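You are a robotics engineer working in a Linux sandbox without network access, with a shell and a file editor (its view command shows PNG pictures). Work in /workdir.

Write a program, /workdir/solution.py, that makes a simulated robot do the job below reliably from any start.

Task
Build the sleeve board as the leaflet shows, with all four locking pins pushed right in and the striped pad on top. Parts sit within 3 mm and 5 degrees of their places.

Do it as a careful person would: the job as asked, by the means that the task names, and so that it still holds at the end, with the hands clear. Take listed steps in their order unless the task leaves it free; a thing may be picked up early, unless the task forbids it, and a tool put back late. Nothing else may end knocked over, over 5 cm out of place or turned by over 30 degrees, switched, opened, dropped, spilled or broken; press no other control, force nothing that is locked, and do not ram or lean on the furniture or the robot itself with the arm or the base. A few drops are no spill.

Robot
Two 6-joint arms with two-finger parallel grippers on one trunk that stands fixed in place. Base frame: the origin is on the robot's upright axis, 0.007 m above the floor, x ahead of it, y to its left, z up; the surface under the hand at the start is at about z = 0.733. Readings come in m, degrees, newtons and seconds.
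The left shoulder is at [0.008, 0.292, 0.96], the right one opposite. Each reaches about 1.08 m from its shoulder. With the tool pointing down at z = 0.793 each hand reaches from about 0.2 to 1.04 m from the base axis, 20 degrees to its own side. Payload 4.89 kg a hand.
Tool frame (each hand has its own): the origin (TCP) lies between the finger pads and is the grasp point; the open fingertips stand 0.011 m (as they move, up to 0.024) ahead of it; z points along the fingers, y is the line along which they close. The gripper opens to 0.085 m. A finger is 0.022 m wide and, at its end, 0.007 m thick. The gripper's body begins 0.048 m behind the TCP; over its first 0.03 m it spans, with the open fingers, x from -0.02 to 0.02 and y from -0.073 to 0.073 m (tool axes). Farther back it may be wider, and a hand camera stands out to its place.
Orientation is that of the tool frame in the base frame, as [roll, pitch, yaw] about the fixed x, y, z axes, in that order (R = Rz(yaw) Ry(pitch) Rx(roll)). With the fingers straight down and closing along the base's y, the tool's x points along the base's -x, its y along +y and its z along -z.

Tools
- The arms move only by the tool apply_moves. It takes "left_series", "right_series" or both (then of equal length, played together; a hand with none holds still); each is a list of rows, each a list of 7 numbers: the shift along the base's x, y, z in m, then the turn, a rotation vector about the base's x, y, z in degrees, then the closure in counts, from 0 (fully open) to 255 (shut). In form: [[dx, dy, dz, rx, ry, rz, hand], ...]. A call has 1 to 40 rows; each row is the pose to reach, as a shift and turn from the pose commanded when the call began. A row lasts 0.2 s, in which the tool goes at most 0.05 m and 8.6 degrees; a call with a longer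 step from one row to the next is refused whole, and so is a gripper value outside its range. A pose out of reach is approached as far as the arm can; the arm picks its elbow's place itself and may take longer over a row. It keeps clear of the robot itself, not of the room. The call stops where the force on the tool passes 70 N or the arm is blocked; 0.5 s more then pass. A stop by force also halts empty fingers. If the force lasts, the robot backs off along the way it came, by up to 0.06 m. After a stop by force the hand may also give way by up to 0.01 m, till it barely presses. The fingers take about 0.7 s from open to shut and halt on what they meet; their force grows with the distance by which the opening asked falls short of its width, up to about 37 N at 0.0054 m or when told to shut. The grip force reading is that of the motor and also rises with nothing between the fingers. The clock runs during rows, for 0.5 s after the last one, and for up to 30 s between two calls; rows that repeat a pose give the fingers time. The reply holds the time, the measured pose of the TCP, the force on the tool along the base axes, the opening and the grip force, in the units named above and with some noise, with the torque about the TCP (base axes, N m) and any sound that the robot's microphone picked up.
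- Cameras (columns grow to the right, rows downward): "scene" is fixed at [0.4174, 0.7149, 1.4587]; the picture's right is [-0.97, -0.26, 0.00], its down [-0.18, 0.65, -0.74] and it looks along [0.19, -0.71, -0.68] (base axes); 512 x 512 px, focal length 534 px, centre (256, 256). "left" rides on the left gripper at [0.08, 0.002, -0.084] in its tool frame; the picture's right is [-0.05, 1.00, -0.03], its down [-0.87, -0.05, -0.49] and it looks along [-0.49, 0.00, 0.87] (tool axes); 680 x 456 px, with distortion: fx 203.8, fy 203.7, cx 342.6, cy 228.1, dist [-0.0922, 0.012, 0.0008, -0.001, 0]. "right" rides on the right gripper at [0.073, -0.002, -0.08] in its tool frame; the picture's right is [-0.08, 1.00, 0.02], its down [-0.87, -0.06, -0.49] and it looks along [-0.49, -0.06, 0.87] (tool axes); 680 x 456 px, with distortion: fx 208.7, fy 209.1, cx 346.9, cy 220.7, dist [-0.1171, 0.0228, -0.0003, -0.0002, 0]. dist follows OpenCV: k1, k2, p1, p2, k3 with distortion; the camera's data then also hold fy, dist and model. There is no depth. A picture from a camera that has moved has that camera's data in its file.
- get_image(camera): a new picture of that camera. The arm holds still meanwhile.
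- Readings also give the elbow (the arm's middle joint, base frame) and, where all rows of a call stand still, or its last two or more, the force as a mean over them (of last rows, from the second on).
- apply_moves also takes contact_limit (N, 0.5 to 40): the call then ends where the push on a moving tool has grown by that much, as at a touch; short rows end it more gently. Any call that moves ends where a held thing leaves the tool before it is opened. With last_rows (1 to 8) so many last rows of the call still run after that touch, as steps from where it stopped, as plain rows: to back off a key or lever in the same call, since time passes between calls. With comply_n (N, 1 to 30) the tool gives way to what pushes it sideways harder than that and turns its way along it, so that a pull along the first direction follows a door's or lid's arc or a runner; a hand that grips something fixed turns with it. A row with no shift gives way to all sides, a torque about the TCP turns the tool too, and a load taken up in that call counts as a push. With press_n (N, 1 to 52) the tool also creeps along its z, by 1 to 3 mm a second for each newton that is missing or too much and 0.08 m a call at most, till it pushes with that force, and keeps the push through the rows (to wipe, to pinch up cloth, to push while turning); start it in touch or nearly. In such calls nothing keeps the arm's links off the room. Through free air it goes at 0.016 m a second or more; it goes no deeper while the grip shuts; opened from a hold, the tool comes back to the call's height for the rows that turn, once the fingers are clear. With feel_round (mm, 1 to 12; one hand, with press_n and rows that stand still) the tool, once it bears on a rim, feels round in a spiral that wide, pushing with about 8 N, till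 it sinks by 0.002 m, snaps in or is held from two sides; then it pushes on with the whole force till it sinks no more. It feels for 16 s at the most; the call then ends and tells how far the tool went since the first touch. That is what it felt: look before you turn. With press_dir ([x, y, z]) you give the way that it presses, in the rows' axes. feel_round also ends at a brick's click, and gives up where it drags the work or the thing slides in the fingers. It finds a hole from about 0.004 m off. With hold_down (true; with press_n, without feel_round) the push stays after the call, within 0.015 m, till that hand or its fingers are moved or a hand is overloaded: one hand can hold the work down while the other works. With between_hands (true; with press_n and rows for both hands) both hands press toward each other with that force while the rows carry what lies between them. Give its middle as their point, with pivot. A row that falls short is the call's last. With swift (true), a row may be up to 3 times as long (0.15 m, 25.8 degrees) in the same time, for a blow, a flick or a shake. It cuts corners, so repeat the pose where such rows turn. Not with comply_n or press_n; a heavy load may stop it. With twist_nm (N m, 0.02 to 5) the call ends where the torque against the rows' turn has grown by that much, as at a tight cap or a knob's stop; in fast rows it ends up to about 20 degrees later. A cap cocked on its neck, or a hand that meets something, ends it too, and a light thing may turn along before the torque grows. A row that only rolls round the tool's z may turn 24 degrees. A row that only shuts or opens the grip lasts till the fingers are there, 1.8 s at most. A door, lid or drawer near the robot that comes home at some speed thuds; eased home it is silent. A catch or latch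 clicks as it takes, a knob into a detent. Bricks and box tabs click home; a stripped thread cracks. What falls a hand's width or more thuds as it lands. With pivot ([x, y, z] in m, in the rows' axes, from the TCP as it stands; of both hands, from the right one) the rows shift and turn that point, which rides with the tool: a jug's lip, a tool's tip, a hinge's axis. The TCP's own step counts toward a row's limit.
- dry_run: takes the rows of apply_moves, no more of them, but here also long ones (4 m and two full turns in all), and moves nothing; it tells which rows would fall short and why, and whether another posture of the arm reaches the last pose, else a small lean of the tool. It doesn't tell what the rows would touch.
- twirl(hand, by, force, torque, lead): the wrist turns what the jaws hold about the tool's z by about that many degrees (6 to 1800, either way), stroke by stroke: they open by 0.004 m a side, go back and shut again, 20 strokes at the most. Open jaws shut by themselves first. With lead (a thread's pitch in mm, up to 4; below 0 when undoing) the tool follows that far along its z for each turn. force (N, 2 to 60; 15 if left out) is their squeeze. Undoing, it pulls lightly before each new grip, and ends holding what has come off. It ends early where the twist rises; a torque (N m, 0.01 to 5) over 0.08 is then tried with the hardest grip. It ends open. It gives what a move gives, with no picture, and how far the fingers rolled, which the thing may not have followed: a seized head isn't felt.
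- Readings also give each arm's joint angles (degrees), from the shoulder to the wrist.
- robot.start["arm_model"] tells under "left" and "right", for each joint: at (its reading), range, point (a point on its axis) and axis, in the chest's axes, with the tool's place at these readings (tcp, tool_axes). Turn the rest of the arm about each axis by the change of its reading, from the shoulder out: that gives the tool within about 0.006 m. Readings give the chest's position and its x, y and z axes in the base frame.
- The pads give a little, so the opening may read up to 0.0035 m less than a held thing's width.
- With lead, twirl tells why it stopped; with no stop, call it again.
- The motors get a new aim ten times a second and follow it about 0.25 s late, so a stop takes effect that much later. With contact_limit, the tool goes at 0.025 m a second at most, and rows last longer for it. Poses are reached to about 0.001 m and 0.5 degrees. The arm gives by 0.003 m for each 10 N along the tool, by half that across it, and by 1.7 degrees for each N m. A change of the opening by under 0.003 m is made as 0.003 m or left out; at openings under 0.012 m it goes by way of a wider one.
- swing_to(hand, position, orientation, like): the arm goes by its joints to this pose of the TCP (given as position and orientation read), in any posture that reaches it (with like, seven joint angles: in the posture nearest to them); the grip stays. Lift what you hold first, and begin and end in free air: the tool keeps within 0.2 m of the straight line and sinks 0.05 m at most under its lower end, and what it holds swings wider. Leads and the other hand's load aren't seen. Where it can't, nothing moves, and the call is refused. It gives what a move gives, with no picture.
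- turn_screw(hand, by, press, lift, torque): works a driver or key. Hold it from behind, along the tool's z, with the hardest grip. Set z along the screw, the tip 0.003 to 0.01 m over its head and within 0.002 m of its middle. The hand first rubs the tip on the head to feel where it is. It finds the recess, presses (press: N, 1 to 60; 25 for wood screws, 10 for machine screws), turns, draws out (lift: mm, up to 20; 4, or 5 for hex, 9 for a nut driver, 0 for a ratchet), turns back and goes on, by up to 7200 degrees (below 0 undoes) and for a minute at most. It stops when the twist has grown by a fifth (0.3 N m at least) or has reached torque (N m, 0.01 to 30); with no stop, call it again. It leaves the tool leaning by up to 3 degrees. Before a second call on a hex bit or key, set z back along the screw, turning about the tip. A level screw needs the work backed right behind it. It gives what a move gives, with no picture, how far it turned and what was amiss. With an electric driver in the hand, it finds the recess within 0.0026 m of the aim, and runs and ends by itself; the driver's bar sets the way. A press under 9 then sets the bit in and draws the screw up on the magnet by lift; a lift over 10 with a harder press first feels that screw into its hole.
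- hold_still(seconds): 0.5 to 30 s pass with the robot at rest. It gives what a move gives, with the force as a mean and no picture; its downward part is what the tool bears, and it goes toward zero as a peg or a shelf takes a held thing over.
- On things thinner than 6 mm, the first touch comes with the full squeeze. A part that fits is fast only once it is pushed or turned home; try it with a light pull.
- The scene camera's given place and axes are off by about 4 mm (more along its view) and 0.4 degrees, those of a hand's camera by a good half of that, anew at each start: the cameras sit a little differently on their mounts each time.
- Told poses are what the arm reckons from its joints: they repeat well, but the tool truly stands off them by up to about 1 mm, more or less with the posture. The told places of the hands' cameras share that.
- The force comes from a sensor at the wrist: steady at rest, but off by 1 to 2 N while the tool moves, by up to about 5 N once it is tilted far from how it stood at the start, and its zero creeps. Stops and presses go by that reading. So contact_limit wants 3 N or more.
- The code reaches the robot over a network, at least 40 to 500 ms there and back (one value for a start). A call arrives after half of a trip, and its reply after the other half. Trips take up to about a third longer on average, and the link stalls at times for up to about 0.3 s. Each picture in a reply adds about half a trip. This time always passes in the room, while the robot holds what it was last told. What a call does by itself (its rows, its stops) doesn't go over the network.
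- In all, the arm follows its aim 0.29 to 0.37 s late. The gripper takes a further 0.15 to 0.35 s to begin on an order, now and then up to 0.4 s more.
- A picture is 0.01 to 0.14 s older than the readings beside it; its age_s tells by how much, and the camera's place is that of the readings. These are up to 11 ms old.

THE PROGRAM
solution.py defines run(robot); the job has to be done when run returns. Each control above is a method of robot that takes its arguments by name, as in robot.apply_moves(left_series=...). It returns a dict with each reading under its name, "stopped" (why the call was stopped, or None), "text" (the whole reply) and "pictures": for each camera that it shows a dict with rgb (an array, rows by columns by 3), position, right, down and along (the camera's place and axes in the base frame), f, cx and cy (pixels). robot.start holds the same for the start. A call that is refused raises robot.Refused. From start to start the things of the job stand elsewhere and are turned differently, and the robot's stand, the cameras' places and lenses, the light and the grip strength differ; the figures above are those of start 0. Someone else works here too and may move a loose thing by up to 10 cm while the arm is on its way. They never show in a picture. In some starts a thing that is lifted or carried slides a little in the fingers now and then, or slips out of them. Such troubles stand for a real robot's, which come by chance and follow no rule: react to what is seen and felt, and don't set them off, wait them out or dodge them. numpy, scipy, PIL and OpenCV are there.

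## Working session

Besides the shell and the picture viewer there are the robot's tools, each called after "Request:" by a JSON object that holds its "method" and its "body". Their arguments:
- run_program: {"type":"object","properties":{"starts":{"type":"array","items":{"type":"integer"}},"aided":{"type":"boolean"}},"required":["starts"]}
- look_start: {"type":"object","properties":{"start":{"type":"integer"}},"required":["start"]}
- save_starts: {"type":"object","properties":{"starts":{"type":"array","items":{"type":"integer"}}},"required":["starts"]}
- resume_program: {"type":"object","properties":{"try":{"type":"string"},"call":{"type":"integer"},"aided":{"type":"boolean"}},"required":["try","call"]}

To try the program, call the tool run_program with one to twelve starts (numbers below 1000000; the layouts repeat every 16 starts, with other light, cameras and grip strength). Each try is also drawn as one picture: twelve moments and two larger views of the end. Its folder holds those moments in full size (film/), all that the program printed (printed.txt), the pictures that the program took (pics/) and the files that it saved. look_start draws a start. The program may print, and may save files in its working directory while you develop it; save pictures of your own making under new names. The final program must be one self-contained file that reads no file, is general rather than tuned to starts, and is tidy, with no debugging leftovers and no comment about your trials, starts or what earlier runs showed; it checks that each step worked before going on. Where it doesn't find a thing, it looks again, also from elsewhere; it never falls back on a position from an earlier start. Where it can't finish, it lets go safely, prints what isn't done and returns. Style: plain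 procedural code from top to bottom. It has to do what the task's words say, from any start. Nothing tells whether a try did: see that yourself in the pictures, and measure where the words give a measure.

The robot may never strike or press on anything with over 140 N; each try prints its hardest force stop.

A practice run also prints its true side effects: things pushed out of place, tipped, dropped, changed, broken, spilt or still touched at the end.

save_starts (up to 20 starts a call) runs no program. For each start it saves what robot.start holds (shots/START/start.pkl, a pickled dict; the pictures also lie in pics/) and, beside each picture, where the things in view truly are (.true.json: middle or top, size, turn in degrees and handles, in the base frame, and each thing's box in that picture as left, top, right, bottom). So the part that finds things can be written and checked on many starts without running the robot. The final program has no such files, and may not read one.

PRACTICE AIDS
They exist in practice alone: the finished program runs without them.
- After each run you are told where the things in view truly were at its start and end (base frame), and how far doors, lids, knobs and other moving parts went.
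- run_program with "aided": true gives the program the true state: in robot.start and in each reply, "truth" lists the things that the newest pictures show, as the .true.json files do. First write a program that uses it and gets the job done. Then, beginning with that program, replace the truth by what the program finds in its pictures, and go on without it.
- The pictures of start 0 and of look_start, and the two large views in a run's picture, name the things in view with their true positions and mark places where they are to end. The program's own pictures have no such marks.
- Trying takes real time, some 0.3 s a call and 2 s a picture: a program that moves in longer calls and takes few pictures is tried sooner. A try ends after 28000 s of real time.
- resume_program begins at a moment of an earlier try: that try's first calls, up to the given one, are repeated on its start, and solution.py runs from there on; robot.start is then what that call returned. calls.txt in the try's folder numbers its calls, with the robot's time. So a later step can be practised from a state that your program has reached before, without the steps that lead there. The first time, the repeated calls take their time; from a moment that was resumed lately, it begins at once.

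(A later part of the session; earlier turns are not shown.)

```bash
cd /workdir && ls && wc -l src/* && ls runs 2>/dev/null | tail -30
```

```text
dev
pics
runs
shots
solution.py
src
start0
v
   23 src/00_head.py
   55 src/10_geometry.py
  111 src/20_shapes.py
  104 src/30_arms.py
  230 src/40_views.py
  311 src/50_find.py
  220 src/60_moves.py
  165 src/70_survey.py
  266 src/80_handle.py
  280 src/85_mount.py
   51 src/90_run.py
 1816 total
012_start0
013_start0
014_start0
015_start0
016_start0
017_start0
018_start0
018_start2
018_start5
018_start8
019_start1
019_start10
019_start11
019_start12
019_start13
019_start2
019_start3
019_start4
019_start5
019_start6
019_start7
019_start9
020_start1
020_start3
020_start6
020_start9
021_start11
021_start13
021_start14
021_start15
```

```bash
cd /workdir && cat src/00_head.py src/10_geometry.py src/20_shapes.py
```

```text
"""Builds the sleeve board: base, two posts, two pins, arm board, two pins, two dowels, pad."""
import copy
import functools
import itertools

import cv2
import numpy as np
from scipy import ndimage
from scipy.spatial import ConvexHull
from scipy.spatial.distance import cdist
from scipy.spatial.transform import Rotation

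X, Y, Z = np.eye(3)
HANDS = ("left", "right")
PINS = ("pin 1", "pin 2", "pin 3", "pin 4")
DOWELS = ("dowel 1", "dowel 2")
ORDER = ("post", "knee", *PINS[:2], "arm", *PINS[2:], *DOWELS, "pad")


class Setback(Exception):
    """A step didn't work; the text tells how."""


# ---------------------------------------------------------------- geometry

def unit(v):
    v = np.asarray(v, float)
    return v / np.maximum(np.linalg.norm(v, axis=-1, keepdims=True), 1e-12)


def turn(axis, degrees):
    return Rotation.from_rotvec(np.asarray(axis, float) * np.radians(degrees)).as_matrix()


def rotvec(R):
    return Rotation.from_matrix(R).as_rotvec(degrees=True)


def frame(p=(0, 0, 0), R=np.eye(3)):
    T = np.eye(4)
    T[:3, :3], T[:3, 3] = R, p
    return T


def inverse(T):
    return frame(-T[:3, :3].T @ T[:3, 3], T[:3, :3].T)


def place(T, points):
    return np.asarray(points, float) @ T[:3, :3].T + T[:3, 3]


def shifted(T, by):
    return frame(T[:3, 3] + by, T[:3, :3])


def heading(v):
    return np.degrees(np.arctan2(v[1], v[0]))


def angle_between(a, b):
    return np.degrees(np.arccos(np.clip(unit(a) @ unit(b), -1, 1)))


def swing(a, b):
    """The smallest rotation that takes direction a to direction b."""
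    return turn(unit(np.cross(a, b)), angle_between(a, b))


def between(A, B, share):
    return frame(A[:3, 3] + share * (B - A)[:3, 3], turn(rotvec(B[:3, :3] @ A[:3, :3].T), share) @ A[:3, :3])


def apart(A, B):
    """Distance and angle between two poses."""
    return np.linalg.norm(A[:3, 3] - B[:3, 3]), np.linalg.norm(rotvec(A[:3, :3] @ B[:3, :3].T))


# ---------------------------------------------------------------- the kit
# Sizes are those of a kit of scale 1; the scale of the kit at hand is measured.
# Boards have x from the slots to the far end and z up from their underside, posts have
# their origin midway between the tenons, pins and dowels have z along their axis.

SLOTS = (-0.145, -0.060)
DOWEL_HOLES = (-0.103, 0.100)
BASE_TOP, BASE_HALF_WIDTH, BOARD = 0.023, 0.045, 0.020
SHOULDER, TENON_END = 0.042, 0.062
ARM_LEVEL = BASE_TOP + 2 * SHOULDER + 0.0008
PIN_HEAD, PIN_LENGTH = 0.020, 0.080
DOWEL_HALF = 0.013


def arm_half_width(x):
    return 0.026 - 0.004 * x / 0.19


def box(xs, ys, zs):
    return np.array(list(itertools.product(xs, ys, zs)), float)


def ring(centre, a, b, radius, corners=16):
    t = np.arange(corners) * 2 * np.pi / corners
    return np.array(centre) + radius * (np.outer(np.cos(t), a) + np.outer(np.sin(t), b))


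def lathed(profile):
    return np.vstack([ring((0, 0, z), X, Y, radius, 20) for z, radius in profile])


def plank(half_widths, radii, zs, inset=0.0):
    """Corner points of a board with rounded corners; each pair is (slot end, far end)."""
    points = []
    for end, half_width, radius in zip((-1, 1), half_widths, radii):
        half_width -= end * radius * (half_widths[1] - half_widths[0]) / 0.38
        for t, side, z in itertools.product(np.linspace(0, np.pi / 2, 6), (-1, 1), zs):
            points.append((end * (0.19 - radius + (radius - inset) * np.cos(t)),
                           side * (half_width - radius + (radius - inset) * np.sin(t)), z))
    return np.array(points)


def make_shape(pieces, rims=()):
    """A shape from convex pieces and the rims of its holes, with samples along its edges."""
    hulls = [ConvexHull(piece) for piece in pieces]
    solids = [np.unique(hull.equations.round(6), axis=0) for hull in hulls]
    edges = []
    for hull, solid in zip(hulls, solids):
        for face, neighbours in enumerate(hull.neighbors):
            for corner, other in enumerate(neighbours):
                n1, n2 = hull.equations[face, :3], hull.equations[other, :3]
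                if other > face and n1 @ n2 < 0.9999:
                    a, b = hull.points[np.delete(hull.simplices[face], corner)]
                    edges.append((a, b, n1, n2, [s for s in solids if s is not solid]))
    for rim, normal in rims:
        edges += [(a, b, normal, normal, []) for a, b in zip(rim, np.roll(rim, 1, 0))]
    rows = []
    for a, b, n1, n2, others in edges:
        count = int(np.linalg.norm(b - a) / 0.0025 + 0.7)
        for t in (np.arange(count) + 0.5) / count:
            p = a + t * (b - a)
            if all((s[:, :3] @ p + s[:, 3]).max() > 1e-5 for s in others):
                rows.append([p, unit(b - a), n1, n2])
    points, along, n1, n2 = np.array(rows).transpose(1, 0, 2)
    corners = np.vstack(pieces)
    return dict(points=points, along=along, n1=n1, n2=n2, solids=solids, pieces=pieces,
                sharp=((n1 * n2).sum(1) < 0.6) | (n1 == n2).all(1), corners=corners,
                radius=np.linalg.norm(corners, axis=1).max())


def make_shapes():
    def slots(z):
        return [(box((x - 0.0204, x + 0.0204), (-0.0083, 0.0083), (z,))[[0, 1, 3, 2]], Z)
                for x in SLOTS]

    def cross_hole(x, half_width, z, radius):
        return [(ring((x, side * half_width, z), X, Z, radius, 10), side * Y) for side in (-1, 1)]

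    tenons = [np.vstack([box((-0.02, 0.02), (-0.008, 0.008), (up * SHOULDER, up * 0.058)),
                         box((-0.0186, 0.0186), (-0.0066, 0.0066), (up * TENON_END,))])
              for up in (-1, 1)]
    tenon_holes = cross_hole(0, 0.008, -0.0523, 0.0039) + cross_hole(0, 0.008, 0.0523, 0.0039)
    horns = [np.vstack([box((0.036,), (-0.016, 0.016), (up * 0.013, up * SHOULDER)),
                        box((0.100,), (-0.016, 0.016), (up * 0.031, up * SHOULDER))])
             for up in (-1, 1)]
    base_rims, arm_rims = slots(BASE_TOP), slots(BOARD)
    for x in SLOTS:
        base_rims += cross_hole(x, BASE_HALF_WIDTH, BASE_TOP - BOARD / 2, 0.0035)
        arm_rims += cross_hole(x, arm_half_width(x), BOARD / 2, 0.0035)
    arm_rims += [(ring((x, 0, BOARD), X, Y, 0.0064), Z) for x in DOWEL_HOLES]
    tapered = (0.030, 0.022), (0.006, 0.020)
    return dict(
        base=make_shape([plank((0.045, 0.045), (0.012, 0.012), (0.003, BASE_TOP))], base_rims),
        arm=make_shape([plank(*tapered, (0, BOARD))], arm_rims),
        pad=make_shape([np.vstack([plank(*tapered, (0, 0.0185)), plank(*tapered, (BOARD,), 0.0015)])]),
        post=make_shape([box((-0.028, 0.028), (-0.016, 0.016), (-SHOULDER, SHOULDER))] + tenons,
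                        tenon_holes),
        knee=make_shape([box((-0.028, 0.036), (-0.016, 0.016), (-SHOULDER, SHOULDER))]
                        + horns + tenons, tenon_holes),
        pin=make_shape([lathed([(0, 0.0073), (0.0007, 0.008), (0.0193, 0.008), (PIN_HEAD, 0.0073)]),
                        lathed([(PIN_HEAD, 0.003), (0.073, 0.003), (PIN_LENGTH, 0.001)])]),
        dowel=make_shape([lathed([(-DOWEL_HALF, 0.0044), (-0.0097, 0.006),
                                  (0.0097, 0.006), (DOWEL_HALF, 0.0044)])]),
        holder=make_shape([box((-0.0775, 0.0775), (-0.085, 0.085), (0, 0.025))]),
        rest=make_shape([box((-0.095, 0.095), (-0.017, 0.039), (0, 0.020)),
                         box((-0.095, 0.095), (-0.039, -0.017), (0, 0.004))]))


SHAPES = make_shapes()
```

```bash
cd /workdir && cat src/30_arms.py src/40_views.py
```

```text
# ---------------------------------------------------------------- the arms

UPPER_ARM, FOREARM, WRIST_SIDE, WRIST_AHEAD, TOOL_LENGTH = 0.425, 0.392, 0.134, 0.100, 0.242
JOINT_LOW = np.array([-160, -80, 12, -60, 15, -171])
JOINT_HIGH = np.array([160, 108, 160, 267, 165, 171])
LINK_RADII = np.repeat([0.062, 0.052, 0.056, 0.056, 0.050], 6)
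FULL_OPENING = 0.085
HAND_EXTRAS = [box((0.060, 0.112), (-0.022, 0.022), (-0.135, -0.074)),
               box((-0.064, -0.035), (-0.022, 0.022), (-0.135, -0.085))]
TRUNK_FRONT, TRUNK_TOP = 0.16, 0.80
OWN_SPACE = np.array([(-0.5, -0.64, 0), (0.95, 0.64, 0)])
DOWN = np.diag([-1.0, 1.0, -1.0])


def side_of(hand):
    return 1 if hand == "left" else -1


def other_hand(hand):
    return HANDS[hand == "left"]


def tool_pose(job, hand):
    reading = job["reading"]
    return frame(reading[hand + "_position"],
                 Rotation.from_euler("xyz", reading[hand + "_orientation"], degrees=True).as_matrix())


def tool_force(job, hand):
    return np.array(job["reading"][hand + "_force"])


def opening(job, hand):
    return job["reading"][hand + "_width"]


def pointing(yaw=0.0, lean=0.0):
    """Fingers down, leaning ahead (away from the camera) by lean, then turned by yaw."""
    return turn(Z, yaw) @ turn(Y, -lean) @ DOWN


def posture(job, hand, T):
    """Joint angles and link end points that bring the tool to T; None if it is out of reach."""
    mirror = np.array([1.0, -side_of(hand), 1.0])
    tool_x, tool_z = T[:3, 0] * mirror, T[:3, 2] * mirror
    wrist = (T[:3, 3] - job["shoulder"][hand]) * mirror - TOOL_LENGTH * tool_z
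    spread = np.hypot(wrist[0], wrist[1])
    if spread < 1.5 * WRIST_SIDE:
        return None
    azimuth = np.arctan2(wrist[1], wrist[0]) - np.arcsin(WRIST_SIDE / spread)
    ahead = np.array([np.cos(azimuth), np.sin(azimuth), 0])
    across = np.array([-ahead[1], ahead[0], 0])
    pitch = np.arctan2(tool_z @ ahead, -tool_z[2])
    link = np.cos(pitch) * ahead + np.sin(pitch) * Z
    knuckle = wrist - WRIST_AHEAD * link - WRIST_SIDE * across
    bend = (knuckle @ knuckle - UPPER_ARM ** 2 - FOREARM ** 2) / (2 * UPPER_ARM * FOREARM)
    if abs(bend) > 1:
        return None
    bend = np.arccos(bend)
    lift = (np.arctan2(knuckle @ ahead, knuckle[2])
            - np.arctan2(FOREARM * np.sin(bend), UPPER_ARM + FOREARM * np.cos(bend)))
    roll = np.arctan2(mirror[1] * (T[:3, 1] * mirror) @ link, -tool_x @ link)
    joints = np.degrees([azimuth, lift, bend, lift + bend + pitch,
                         np.arccos(np.clip(tool_z @ across, -1, 1)), roll])
    if (joints < JOINT_LOW).any() or (joints > JOINT_HIGH).any():
        return None
    elbow = UPPER_ARM * (np.sin(lift) * ahead + np.cos(lift) * Z)
    offset = WRIST_SIDE * across
    links = [(offset, elbow + offset), (elbow, knuckle), (knuckle, knuckle + offset),
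             (knuckle + offset, wrist), (wrist, wrist + 0.07 * tool_z)]
    return joints, np.array(links) * mirror + job["shoulder"][hand]


def fingertip(width):
    """How far the fingertips stand ahead of the TCP at this opening."""
    return np.sqrt(0.057 ** 2 - (width / 2 - 0.006) ** 2) - 0.0328


def hand_pieces(width):
    """The fingers (first two), their links and the gripper's body as boxes in the tool frame."""
    tip, y = fingertip(width), width / 2

    def taper(half, near, near_z, far, far_z):
        return np.stack([box((-half, half), near, (near_z,)), box((-half, half), far, (far_z,))],
                        1).reshape(8, 3)

    finger = [taper(0.011, (y, y + 0.015), tip - 0.038, (y, y + 0.008), tip),
              taper(0.014, (y + 0.006, y + 0.032), tip - 0.066, (y + 0.002, y + 0.022), tip - 0.036),
              taper(0.020, (0.006, y + 0.030), -0.090, (y + 0.002, y + 0.022), tip - 0.040)]
    return ([piece * (1, side, 1) for piece in finger for side in (-1, 1)]
            + [box((-0.020, 0.020), (-0.030, 0.030), (-0.075, -0.047)),
               box((-0.039, 0.039), (-0.043, 0.043), (-0.170, -0.072))])


def arm_pieces(job, hand):
    """Convex pieces in the base frame that cover an arm as it stands."""
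    T = tool_pose(job, hand)
    reached = posture(job, hand, T)
    ball = unit(box(*[(-1, 0, 1)] * 3))
    return ([place(T, piece) for piece in hand_pieces(opening(job, hand)) + HAND_EXTRAS]
            + [np.vstack([end + radius * ball for end in link])
               for link, radius in zip(reached[1] if reached else (), LINK_RADII[::6])])


# ---------------------------------------------------------------- pictures

def camera_pose(job, view):
    """Where the camera truly was: its told place, corrected by the measured error of its mount."""
    error = job["mount"][view["hand"]] + view["error"]
    return view["told"] @ frame(error[:3], Rotation.from_rotvec(error[3:]).as_matrix())


def to_pixels(view, q):
    """Pixels of points in the camera's frame, and whether they lie in the picture."""
    lens = view["lens"]
    depth = np.maximum(q[..., 2], np.hypot(q[..., 0], q[..., 1]) / 3 + 1e-6)
    x, y = q[..., 0] / depth, q[..., 1] / depth
    k1, k2, p1, p2, k3 = lens["dist"]
    r = x * x + y * y
    gain = 1 + r * (k1 + r * (k2 + r * k3))
    u = lens["f"] * (x * gain + 2 * p1 * x * y + p2 * (r + 2 * x * x)) + lens["cx"] - 0.5
    v = lens["fy"] * (y * gain + p1 * (r + 2 * y * y) + 2 * p2 * x * y) + lens["cy"] - 0.5
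    rows, columns = lens["rgb"].shape[:2]
    return np.stack([u, v], -1), (r < 4) & (u > 6) & (u < columns - 7) & (v > 6) & (v < rows - 7)


def project(job, view, points):
    """Pixels of points in the base frame, and whether the picture shows them past the fingers."""
    pixels, inside = to_pixels(view, place(inverse(camera_pose(job, view)), points))
    return pixels, inside & (pixel_values(view["free"], pixels) > 0)


def pixel_values(image, pixels):
    at = np.clip(np.rint(pixels).astype(int), 0, np.array(image.shape[1::-1]) - 1)
    return image[at[..., 1], at[..., 0]]


def outline_mask(view, pieces):
    """The pixels that convex pieces, given in the camera's frame, cover."""
    mask = np.zeros(view["lens"]["rgb"].shape[:2], np.uint8)
    for piece in pieces:
        if len(piece) <= 12:
            piece = ((piece[:, None] + piece[None]) / 2).reshape(-1, 3)
        piece = piece[piece[:, 2] > 0]
        if len(piece) > 2:
            pixels = np.rint(to_pixels(view, piece)[0]).astype(np.int32)
            cv2.fillConvexPoly(mask, cv2.convexHull(pixels), 1)
    return mask


def mask_fingers(job, view):
    T = inverse(camera_pose(job, view)) @ view["tool"]
    fingers = outline_mask(view, [place(T, piece) for piece in hand_pieces(view["width"])])
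    margin = 7 if view["hand"] in job["calibrated"] else 21
    other_arm = outline_mask(view, [place(inverse(camera_pose(job, view)), piece) for piece in view["other_arm"]])
    view["free"] = 1 - (other_arm | cv2.dilate(fingers, cv2.getStructuringElement(cv2.MORPH_ELLIPSE, (margin,) * 2)))
    return fingers


def colour_classes(job, view, rgb, fingers):
    """Masks of table, wood, pin heads and stripes, with colours taken relative to the table's."""
    logs = np.log(cv2.GaussianBlur(rgb, (0, 0), 0.8) + 2)
    tint = logs[..., [0, 2]] - logs[..., [1]]
    spots = box(np.arange(0.3, 0.9, 0.01), np.arange(-0.55, 0.55, 0.01), (job["table"],))
    pixels, shown = project(job, view, spots)
    samples = pixel_values(tint, pixels[shown])
    red, blue = (samples - np.median(tint[fingers], 0)).T
    samples = samples[(red < 0.05) & (red + blue < -0.08)]
    if len(samples) > 100:
        job["table_tint"][view["hand"]].append(np.median(samples, 0))
    known = job["table_tint"][view["hand"]] or [np.median(tint[fingers], 0) - 0.2]
    red, blue = (tint - np.median(known, 0)).transpose(2, 0, 1)
    table = (red < 0.12) & (red > -0.35) & (abs(blue) < 0.15) & (red + blue < 0.2)
    wood = (red > 0.17) & (red - blue > 0.2) & (red < 0.9)
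    stripes = cv2.blur(((red + blue > 0.17) & (red - blue < 0.25)).astype(np.float32), (3, 3)) > 0.5
    return dict(table=table, wood=wood, stripes=stripes, red=(red > 0.75) & (red + blue > 0.45))


def edge_maps(rgb):
    """Edge directions as doubled angles, near 0 on plain areas, at several blurs."""
    smooth = cv2.GaussianBlur(rgb, (0, 0), 0.7)
    gv, gu = np.gradient(smooth, axis=(0, 1))
    doubled = np.dstack([(gu * gu - gv * gv).sum(2), 2 * (gu * gv).sum(2)])
    power = (gu * gu + gv * gv).sum(2)
    doubled /= (0.5 * power + 0.5 * cv2.dilate(power, np.ones((3, 3))) + 25)[..., None]
    return {blur: np.rint(40 * blur * cv2.GaussianBlur(doubled, (0, 0), blur)).astype(np.int8) for blur in (0.7, 1.5, 3)}


def make_view(job, hand, picture):
    u, _, vt = np.linalg.svd(np.array([picture["right"], picture["down"], picture["along"]]).T)
    view = dict(hand=hand, lens=picture, told=frame(picture["position"], u @ vt), error=np.zeros(6),
                tool=tool_pose(job, hand), width=opening(job, hand), other_arm=arm_pieces(job, other_hand(hand)))
    rgb = picture["rgb"].astype(np.float32)
    fingers = cv2.erode(mask_fingers(job, view), np.ones((45, 45), np.uint8)) > 0
    colours = colour_classes(job, view, rgb, fingers)
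    red, stripes = (cv2.GaussianBlur(colours[name].astype(np.float32), (0, 0), 0.8) for name in ("red", "stripes"))
    view.update(colours=colours, light=np.dstack([rgb ** 2, 150 ** 2 * red]).astype(np.uint16),
                edges=edge_maps(np.dstack([rgb, 150 * red])), pad_edges=edge_maps(np.dstack([50 * stripes] * 2)))
    return view


def take_view(job, hand):
    return make_view(job, hand, job["robot"].get_image(camera=hand)["pictures"][hand])


# ---------------------------------------------------------------- fitting shapes to edges

def hidden_by(job, thing, eye, points):
    """Which points the thing hides from the eye."""
    shape, T = SHAPES[thing["kind"]], inverse(thing["T"])
    eye, points = place(T, eye) / job["scale"], place(T, points) / job["scale"]
    hidden = np.zeros(len(points), bool)
    near = np.linalg.norm(np.cross(unit(points - eye), eye), axis=1) < shape["radius"]
    for solid in shape["solids"] if near.any() else ():
        a = solid[:, :3] @ eye + solid[:, 3] + 3e-4
        b = points[near] @ solid[:, :3].T + solid[:, 3] + 3e-4
        t = a / np.where(abs(a - b) < 1e-12, 1e-12, a - b)
        hidden[near] |= np.where(b < a, t, 0).max(1).clip(0) < np.where(b > a, t, 1).min(1).clip(None, 1)
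    return hidden


def visible_edges(job, view, name):
    """Samples on those edges of a thing that this view should show, and the edges' directions."""
    thing = job["things"][name]
    shape, T = SHAPES[thing["kind"]], thing["T"]
    eye = camera_pose(job, view)[:3, 3]
    points = place(T, shape["points"] * job["scale"])
    toward = unit(eye - points) @ T[:3, :3]
    low, high = np.sort([(toward * shape[n]).sum(1) for n in ("n1", "n2")], 0)
    shown = np.where(shape["sharp"], (high > 0.2) & ((low < 0) | (low > 0.15)), low * high < 0)
    index = np.flatnonzero(shown & project(job, view, points)[1])
    for other in job["things"].values():
        if (thing["kind"], other["kind"]) != ("pin", "rest"):
            index = index[~hidden_by(job, other, eye, points[index])]
    return points[index], shape["along"][index] @ T[:3, :3].T


def edge_normals(job, view, points, along):
    pixels = project(job, view, points)[0]
    tangent = project(job, view, points + 1e-4 * along)[0] - pixels
    return pixels, unit(tangent)[:, ::-1] * (-1, 1)


def edge_offsets(view, pixels, normals, span):
    """How far along its normal each sample lies from the picture's edge, and that edge's contrast."""
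    steps = np.arange(-span - 1.5, span + 1.6, 0.5)
    profile = 0
    for aside in (-1, 0, 1):
        at = pixels + aside * normals[:, ::-1] * (-1, 1)
        at = (at[:, None] + normals[:, None] * steps[:, None]).astype(np.float32)
        profile = profile + cv2.remap(view["light"], at, None, cv2.INTER_CUBIC).clip(1) / 3
    slope = np.linalg.norm(profile[:, 3:] - profile[:, :-3], axis=2)
    contrast = np.linalg.norm(np.sqrt(profile[:, 4:-1]) - np.sqrt(profile[:, 1:-4]), axis=2)
    steps = steps[1:-4] + 0.75
    contrast *= (slope[:, 1:-1] >= slope[:, :-2]) & (slope[:, 1:-1] > slope[:, 2:])
    best = (np.sqrt(contrast) * np.exp(-0.5 * (steps / span) ** 2)).argmax(1)
    rows = np.arange(len(best))
    before, peak, after = (slope[rows, best + k] for k in range(3))
    fraction = (before - after) / np.minimum(before - 2 * peak + after, -1e-6)
    return steps[best] + 0.25 * fraction.clip(-1, 1), contrast[rows, best]


def freedom(names, pivot, shift, degrees):
    """Things that move as one in a fit, by about so much along and about the axes of the pivot."""
    return dict(names=names, pivot=pivot, moved=np.zeros(6),
                spread=np.r_[np.broadcast_to(shift, 3), np.radians(np.broadcast_to(degrees, 3))] + 1e-7)


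def resting(job, names, shift=0.01, degrees=8):
    """The freedom of things that can only slide on what they lie on."""
    return freedom(names, frame(job["things"][names[0]]["T"][:3, 3]), (shift, shift, 0), (0, 0, degrees))


def move_things(job, names, change):
    for name in names:
        T = change @ job["things"][name]["T"]
        job["things"][name]["T"] = frame(T[:3, 3], Rotation.from_matrix(T[:3, :3]).as_matrix())


def fit(job, views, groups, spans=(6, 4, 3, 2, 2), calibrate=False):
    """Moves the groups of things till their edges lie on those in the views.

    With calibrate, the cameras' mounts, the kit's scale and the table's height are fitted too."""
    first_view, first_mount = 6 * len(groups), 6 * (len(groups) + len(views))
    loose = 1.0 if calibrate else 1e-5
    wobble = np.repeat([5e-4, 1e-3], 3) * (1.0 if len(views) > 1 else 1e-3)
    spread = np.concatenate([group["spread"] for group in groups] + [wobble] * len(views)
                            + [loose * np.repeat([0.004, 0.005], 3)] * 2 + [loose * np.array([0.1, 0.03])])
    for view in views:
        view["error"] = np.zeros(6)
    for span in spans:
        state = np.concatenate([group["moved"] for group in groups] + [view["error"] for view in views]
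                               + [job["mount"][hand] * calibrate for hand in HANDS] + [np.zeros(2)])
        H, b = np.diag(spread ** -2.0), -state / spread ** 2
        for (v, view), (g, group) in itertools.product(enumerate(views), enumerate(groups)):
            for name in group["names"]:
                points, along = visible_edges(job, view, name)
                if len(points) < 3:
                    continue
                pixels, normals = edge_normals(job, view, points, along)
                offsets, contrast = edge_offsets(view, pixels, normals, span)
                nudged = project(job, view, points + 1e-5 * np.eye(3)[:, None])[0]
                gain = ((nudged - pixels) * normals).sum(2).T / 1e-5

                def effect(T):
                    return np.c_[gain @ T[:3, :3], np.cross(points - T[:3, 3], gain) @ T[:3, :3]]

                foot = np.r_[job["things"][name]["T"][:2, 3], job["table"]]
                by_camera = -effect(camera_pose(job, view))
                J = np.c_[effect(group["pivot"]), by_camera, by_camera,
                          (gain * (points - foot)).sum(1), gain[:, 2]]
                starts = 6 * g, first_view + 6 * v, first_mount + 6 * HANDS.index(view["hand"])
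                columns = np.r_[np.add.outer(starts, np.arange(6)).ravel(), -2, -1]
                weight = (np.clip(contrast / 12 - 0.35, 0, 1) / ((0.25 * span) ** 2 + 1.5 * offsets ** 2)
                          * np.minimum(np.linalg.norm(gain, axis=1) / 1200, 1))
                H[np.ix_(columns, columns)] += J.T @ (J * weight[:, None])
                b[columns] += J.T @ (weight * offsets)
        step = spread * np.linalg.solve(H * np.outer(spread, spread), b * spread)
        steps = iter(step[:-2].reshape(-1, 6))
        for group, change in zip(groups, steps):
            pivot = group["pivot"] @ frame(change[:3], Rotation.from_rotvec(change[3:]).as_matrix())
            move_things(job, group["names"], pivot @ inverse(group["pivot"]))
            group.update(pivot=pivot, moved=group["moved"] + change)
        for view, change in zip(views, steps):
            view["error"] = view["error"] + change
        if calibrate:
            for hand, change in zip(HANDS, steps):
                job["mount"][hand] = job["mount"][hand] + change
            for thing in job["things"].values():
                thing["T"] = shifted(thing["T"], Z * (step[-1] + step[-2] * (thing["T"][2, 3] - job["table"])))
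            job["scale"] *= 1 + step[-2]
            job["table"] += step[-1]
```

```bash
cd /workdir && cat src/50_find.py
```

```text
# ---------------------------------------------------------------- finding things

AREA = np.array([[0.18, -0.85], [1.25, 0.85]])
MAP_CELL = 0.005
COLOUR = dict(pad="stripes", pin="red")
ON_ITS_SIDE = turn(X, 90)
LIES = dict(base=[np.eye(3)], arm=[np.eye(3)], pad=[np.eye(3)], holder=[np.eye(3)], rest=[np.eye(3)],
            post=[np.eye(3), ON_ITS_SIDE, turn(Y, 90)],
            knee=[turn(Y, 13.7), turn(Y, -5), ON_ITS_SIDE, turn(Y, -90), turn(Y, 90)],
            pin=[turn(Y, 95.4)], dowel=[np.eye(3), turn(Y, 90)])


def grid(cell, z):
    xs, ys = (np.arange(low, high, cell) for low, high in AREA.T)
    return np.stack(np.meshgrid(xs, ys, [z], indexing="ij"), -1)[:, :, 0]


def to_map(points):
    return (np.asarray(points)[..., 1::-1] - AREA[0, ::-1]) / MAP_CELL


def silhouette(job, view, thing, pieces=slice(None)):
    T = inverse(camera_pose(job, view)) @ thing["T"]
    return outline_mask(view, [place(T, piece * job["scale"])
                               for piece in SHAPES[thing["kind"]]["pieces"][pieces]]) > 0


def unexplained(job, view):
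    """The pixels that show neither the fingers nor a thing that is already found."""
    covered = np.zeros(view["free"].shape, np.uint8)
    for thing in job["things"].values():
        covered |= silhouette(job, view, thing)
    return (view["free"] > 0) & (cv2.dilate(covered, np.ones((3, 3), np.uint8)) == 0)


def votes(job, views, masks, colour, points):
    """The share of the views that show this colour at each point, and how well it is seen."""
    agreed, seen = np.zeros((2,) + points.shape[:-1], np.float32)
    for view, mask in zip(views, masks):
        distance = np.linalg.norm(points - view["told"][:3, 3], axis=-1)
        near = distance < 0.65
        pixels, shown = project(job, view, points[near])
        weight = shown * pixel_values(mask, pixels) * (0.4 / np.maximum(distance[near], 0.2)) ** 2
        seen[near] += weight
        agreed[near] += weight * pixel_values(view["colours"][colour], pixels)
    return agreed / (seen + 0.1), seen


def distance_to(job, thing, points):
    """A lower bound of each point's distance from the thing; below 0 inside it."""
    local = place(inverse(thing["T"]), points) / job["scale"]
    shape = SHAPES[thing["kind"]]
    distance = np.maximum(shape["corners"].min(0) - local, local - shape["corners"].max(0)).max(-1)
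    near = distance < 0.05
    distance[near] = np.min([(local[near] @ solid[:, :3].T + solid[:, 3]).max(-1)
                             for solid in shape["solids"]], 0)
    return distance * job["scale"]


def corners_of(job, thing):
    return place(thing["T"], SHAPES[thing["kind"]]["corners"] * job["scale"])


def middle_of(job, name):
    corners = corners_of(job, job["things"][name])
    return (corners.min(0) + corners.max(0)) / 2


def lose(job, name):
    """Forgets a part's pose, but for the spot near which to look for it."""
    job["lost"][name] = middle_of(job, name)
    del job["things"][name]


def work(job):
    """The parts that are put together so far, the uppermost wooden board first."""
    return sorted(job["built"], key=lambda name: name != "arm")


def beds(job, kind, cells, on_things):
    """Where a thing may lie: (height over the table, its turn, the cells of that surface)."""
    found = [(0.003 * (kind == "base"), lie, on_map(job["bare" if kind == "dowel" else "top"], cells))
             for lie in LIES[kind]]
    for thing in job["things"].values():
        top = corners_of(job, thing)[:, 2].max()
        if thing["kind"] == "rest" and kind == "pin":
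            over = distance_to(job, thing, cells + Z * (job["table"] + 0.002)) < 0.01
            found = [(level, lie, area & ~over) for level, lie, area in found]
            found.append((0.0089 * job["scale"], turn(Y, 90), over))
        elif on_things and thing["kind"] not in ("pin", "dowel"):
            over = distance_to(job, thing, cells + Z * (top - 0.005)) < 0.3 * SHAPES[kind]["radius"]
            found += [(top - job["table"], lie, over) for lie in LIES[kind]]
    return found


def guesses(job, views, kind, on_things=False):
    """Rough poses at which blobs of the right colour and cross-section lie."""
    shape, colour = SHAPES[kind], COLOUR.get(kind, "wood")
    body = (shape["pieces"][0] if kind == "pin" else shape["corners"]) * job["scale"]
    cell = 0.004 if np.ptp(body, axis=0).max() > 0.05 else 0.002
    masks = [view["free"] > 0 if kind == "pin" else unexplained(job, view) for view in views]
    found = []
    for level, lie, area in beds(job, kind, grid(cell, 0), on_things):
        low, high = (body @ lie.T).min(0), (body @ lie.T).max(0)
        lying = frame(np.r_[-(low + high)[:2] / 2, job["table"] + level - low[2]], lie)
        tall = high[2] - low[2]
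        heights = job["table"] + level + tall * np.array([0.35, 0.75] if tall > 0.05 else [0.7])
        half = int(np.linalg.norm((high - low)[:2]) / 2 / cell) + 5
        steps = np.arange(-half, half + 1) * cell
        layers = []
        for z in heights:
            spots = box(steps, steps, (z,)).reshape(len(steps), len(steps), 3)
            gap = distance_to(job, dict(kind=kind, T=lying), spots)
            if cell < 0.004:
                gap = np.linalg.norm(spots[..., :2], axis=2) - (high - low)[:2].mean() / 2
            inner, outer = gap < 0, (gap > cell) & (gap < 3.5 * cell)
            layers.append((votes(job, views, masks, colour, grid(cell, z))[0] ** 2,
                           (inner / inner.sum() - outer / outer.sum()).astype(np.float32)))
        yaws = np.arange(0, 360, 360 if cell < 0.004 else 3 if half > 30 else 8)
        best, best_yaw = np.zeros((2,) + layers[0][0].shape, np.float32)
        for yaw in yaws:
            spin = cv2.getRotationMatrix2D((half, half), float(yaw), 1)
            score = sum(cv2.filter2D(layer, -1, cv2.warpAffine(pattern, spin, pattern.shape))
                        for layer, pattern in layers) / len(layers)
            best_yaw[score > best] = yaw
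            best = np.maximum(best, score)
        best *= area
        peaks = np.argwhere((best == ndimage.maximum_filter(best, 9)) & (best > 0.15))
        for i, j in sorted(peaks, key=lambda at: -best[tuple(at)])[:6]:
            spot = np.r_[AREA[0] + cell * np.array([i, j]), 0]
            found.append((best[i, j], frame(spot, turn(Z, best_yaw[i, j])), lying))
    found.sort(key=lambda guess: -guess[0])
    return [guess for guess in found[:14] if guess[0] > 0.6 * found[0][0]]


def edge_scores(job, views, kind, poses, blur=0.7):
    """For each pose, roughly how well the shape's edges match those in the views."""
    shape, poses = SHAPES[kind], np.array(poses)
    some = slice(None, None, 1 + shape["sharp"].sum() // 200)
    local = shape["points"][some] * job["scale"]
    axes = poses[:, :3, :3].transpose(0, 2, 1)
    points, along = local @ axes + poses[:, None, :3, 3], shape["along"][some] @ axes
    total, count = np.zeros((2, len(poses)))
    for view in views:
        eyes = (axes @ (camera_pose(job, view)[:3, 3] - poses[:, :3, 3])[..., None])[..., 0]
        front1, front2 = (eyes @ shape[n][some].T > (local * shape[n][some]).sum(1) for n in ("n1", "n2"))
        facing = np.nonzero((front1 != front2) | (front1 & shape["sharp"][some]))
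        pixels, shown = project(job, view, points[facing])
        u, v = unit(project(job, view, points[facing] + 1e-4 * along[facing])[0] - pixels).T
        edges = view["pad_edges" if kind == "pad" else "edges"][blur]
        match = (pixel_values(edges, pixels) * np.c_[v * v - u * u, -2 * u * v]).sum(1)
        total += np.bincount(facing[0], match * shown, len(poses))
        count += np.bincount(facing[0], shown, len(poses))
    return total / np.maximum(count, 0.8 * np.median(count) + 1)


def search(job, views, group, tries=120):
    """Brings a group near the best match of its first thing, from farther off than a fit can."""
    thing, pivot = job["things"][group["names"][0]], group["pivot"]
    chance = np.random.default_rng(0)
    kept = np.zeros((1, 6))
    for width, blur in ((1.0, 3), (0.4, 3), (0.2, 1.5), (0.08, 1.5), (0.04, 0.7)):
        steps = kept[chance.integers(len(kept), size=tries)]
        steps = np.r_[kept, steps + width * group["spread"] * chance.normal(size=steps.shape)]
        changes = np.tile(np.eye(4), (len(steps), 1, 1))
        changes[:, :3, 3], changes[:, :3, :3] = steps[:, :3], Rotation.from_rotvec(steps[:, 3:]).as_matrix()
        changes = pivot @ changes @ inverse(pivot)
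        order = np.argsort(-edge_scores(job, views, thing["kind"], changes @ thing["T"], blur))
        kept = steps[order[:tries // 20]]
    move_things(job, group["names"], changes[order[0]])


def likeness(job, views, *names, coloured_share=0.7):
    """How well edges and colours in the views agree with the poses of these things, from 0 to 1."""
    edged, coloured = [], []
    for view, name in itertools.product(views, names):
        thing = job["things"][name]
        shiny = thing["kind"] == "pin"
        points, along = visible_edges(job, view, name)
        if len(points):
            offsets, contrast = edge_offsets(view, *edge_normals(job, view, points, along), 3)
            edged += list((abs(offsets) < 1 + shiny) & (contrast > 7))
            shown = silhouette(job, view, thing, slice(1 if shiny else None)) & (view["free"] > 0)
            coloured += list(view["colours"][COLOUR.get(thing["kind"], "wood")][shown][::3])
    return sum(edged) / max(len(edged), 10) * min(1.0, sum(coloured) / (coloured_share * len(coloured) + 1))


def refit(job, views, group):
    """Fits a group to the views, with a search if need be; leaves it as it was if they don't show it."""
    thing = job["things"][group["names"][0]]
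    before, tried = thing["T"], []
    for wide in (False, True):
        if wide:
            search(job, views, group)
        fit(job, views, [dict(group, pivot=thing["T"] @ inverse(before) @ group["pivot"])])
        tried.append((likeness(job, views, *group["names"], coloured_share=0.3) - 0.05 * wide, thing["T"]))
        move_things(job, group["names"], before @ inverse(thing["T"]))
        if tried[-1][0] > 0.85:
            break
    quality, T = max(tried, key=lambda result: result[0])
    say('   refit', group['names'][0], len(views), [round(t[0], 2) for t in tried], diff(before, T))  # DEV
    if quality > 0.55:
        move_things(job, group["names"], T @ inverse(before))
    return quality > 0.55


def nearest_views(job, views, point, count=4):
    showing = [view for view in views if project(job, view, point)[1]]
    return sorted(showing, key=lambda view: np.linalg.norm(view["told"][:3, 3] - point))[:count]


def overlaps(job, thing):
    core = place(thing["T"], [SHAPES[thing["kind"]]["pieces"][0].mean(0) * job["scale"]])
    return any(distance_to(job, other, core)[0] < 0 for other in job["things"].values() if other is not thing)


def find(job, views, name, on_things=False):
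    """Looks for a thing anywhere in the views; enters it in the job's things if it is there."""
    kind = name.split()[0]
    job["things"].pop(name, None)
    long, small = SHAPES[kind]["radius"] > 0.15, kind in ("pin", "dowel")
    best = (0.6, None)
    for score, spot, lying in guesses(job, views, kind, on_things):
        close = nearest_views(job, views, (spot @ lying)[:3, 3], 3)
        if best[0] > 1 or not close:
            continue
        yaws = np.arange(0, 360, {"pin": 3, "dowel": 45, "post": 360}.get(kind, 180))
        poses = [spot @ frame(R=turn(Z, yaw)) @ lying for yaw in yaws]
        for T in [poses[edge_scores(job, close, kind, poses, 1.5).argmax()]] if small else poses:
            thing = job["things"][name] = dict(kind=kind, T=T)
            search(job, close, freedom([name], spot, (0.002, 0.002, 0) if small else (0.015, 0.008, 0),
                                       (0, 0, 2 if long else 10)))
            fit(job, close, [resting(job, [name])], (4, 3, 2))
            quality = likeness(job, close, name) + 0.5 * (score - 0.4)
            if quality > best[0] and not overlaps(job, thing):
                best = (quality, thing)
            del job["things"][name]
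    if best[1]:
        job["things"][name] = best[1]
    return bool(best[1])


def behind_front_edge(bare):
    """The cells behind the straight line along which most columns of the map begin."""
    rows, columns = np.indices(bare.shape)
    first = bare & (bare.cumsum(0) == 1) & (rows > 4)
    lines = []
    for slope in np.arange(-0.3, 0.3, 0.01):
        offsets = rows[first] - slope * columns[first]
        support = (abs(offsets[:, None] - offsets) < 1.5).sum(1)
        lines += [(support[i], offsets[i], slope) for i in np.argsort(-support)[:1]]
    _, offset, slope = max(lines, default=(0, 0, 0))
    return rows >= offset + slope * columns


def map_table(job, views):
    """Maps the bare table, its outline, and a bound on the height of what else stands there."""
    cells = grid(MAP_CELL, job["table"])
    share, seen = votes(job, views, [unexplained(job, view) for view in views], "table", cells)
    bare = (share > 0.3) | job["bare"]
    for thing in job["things"].values():
        bare |= distance_to(job, thing, cells + 0.012 * Z) < 0.015
    bare = ndimage.binary_opening(ndimage.binary_closing(bare, iterations=2), iterations=2)
    patches, _ = ndimage.label(bare)
    job["bare"] = patches == 1 + np.bincount(patches.ravel(), minlength=2)[1:].argmax()
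    job["bare"] &= behind_front_edge(job["bare"])
    job["top"] = covered_by(cells[job["bare"]]) if job["bare"].any() else job["bare"]
    rows = np.arange(len(bare))[:, None]
    last_bare = np.maximum.accumulate(rows * job["bare"])
    job["clutter"] = np.clip(1.4 * (MAP_CELL * (rows - last_bare) - 0.008), 0, 0.28) * (last_bare > 0)


def on_map(layer, points):
    return pixel_values(layer, to_map(points))


def covered_by(points):
    """The cells of the map that lie between these points."""
    outline = cv2.convexHull(np.rint(to_map(points)).astype(np.int32))
    return cv2.fillConvexPoly(np.zeros(grid(MAP_CELL, 0).shape[:2], np.uint8), outline, 1) > 0


def find_base(job, views):
    """Finds the table's height, the kit's scale and the base board, which the rest builds on."""
    masks = [view["free"] > 0 for view in views]
    heights = job["table"] + np.arange(-0.03, 0.031, 0.003)
    discord = []
    for z in heights:
        share, seen = votes(job, views, masks, "table", grid(0.006, z + BOARD / 2))
        wood = votes(job, views, masks, "wood", grid(0.006, z + BOARD / 2))[0]
        discord.append((share * wood * seen).sum() / seen.sum())
    job["table"] = heights[np.argmin(discord)]
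    map_table(job, views)
    tried = []
    for job["scale"] in np.arange(0.88, 1.13, 0.04):
        tried += [(score, job["scale"]) for score, _, _ in guesses(job, views, "base")]
    job["scale"] = max(tried, default=(0, 1.0))[1]
    for _, spot, lying in guesses(job, views, "base")[:2]:
        before = {key: copy.deepcopy(job[key]) for key in ("scale", "table", "mount")}
        job["things"]["base"] = base = dict(kind="base", T=spot @ lying)
        search(job, views, freedom(["base"], spot, (0.01, 0.005, 0), (0, 0, 2)))
        fit(job, views, [resting(job, ["base"])], (10, 8, 6, 4), calibrate=True)
        poses = [base["T"], base["T"] @ frame(R=turn(Z, 180))]
        base["T"] = poses[edge_scores(job, views, "base", poses).argmax()]
        fit(job, views, [resting(job, ["base"])], (4, 3, 2), calibrate=True)
        if likeness(job, views, "base") > 0.65:
            return True
        job.update(before, things={})
    return False
```

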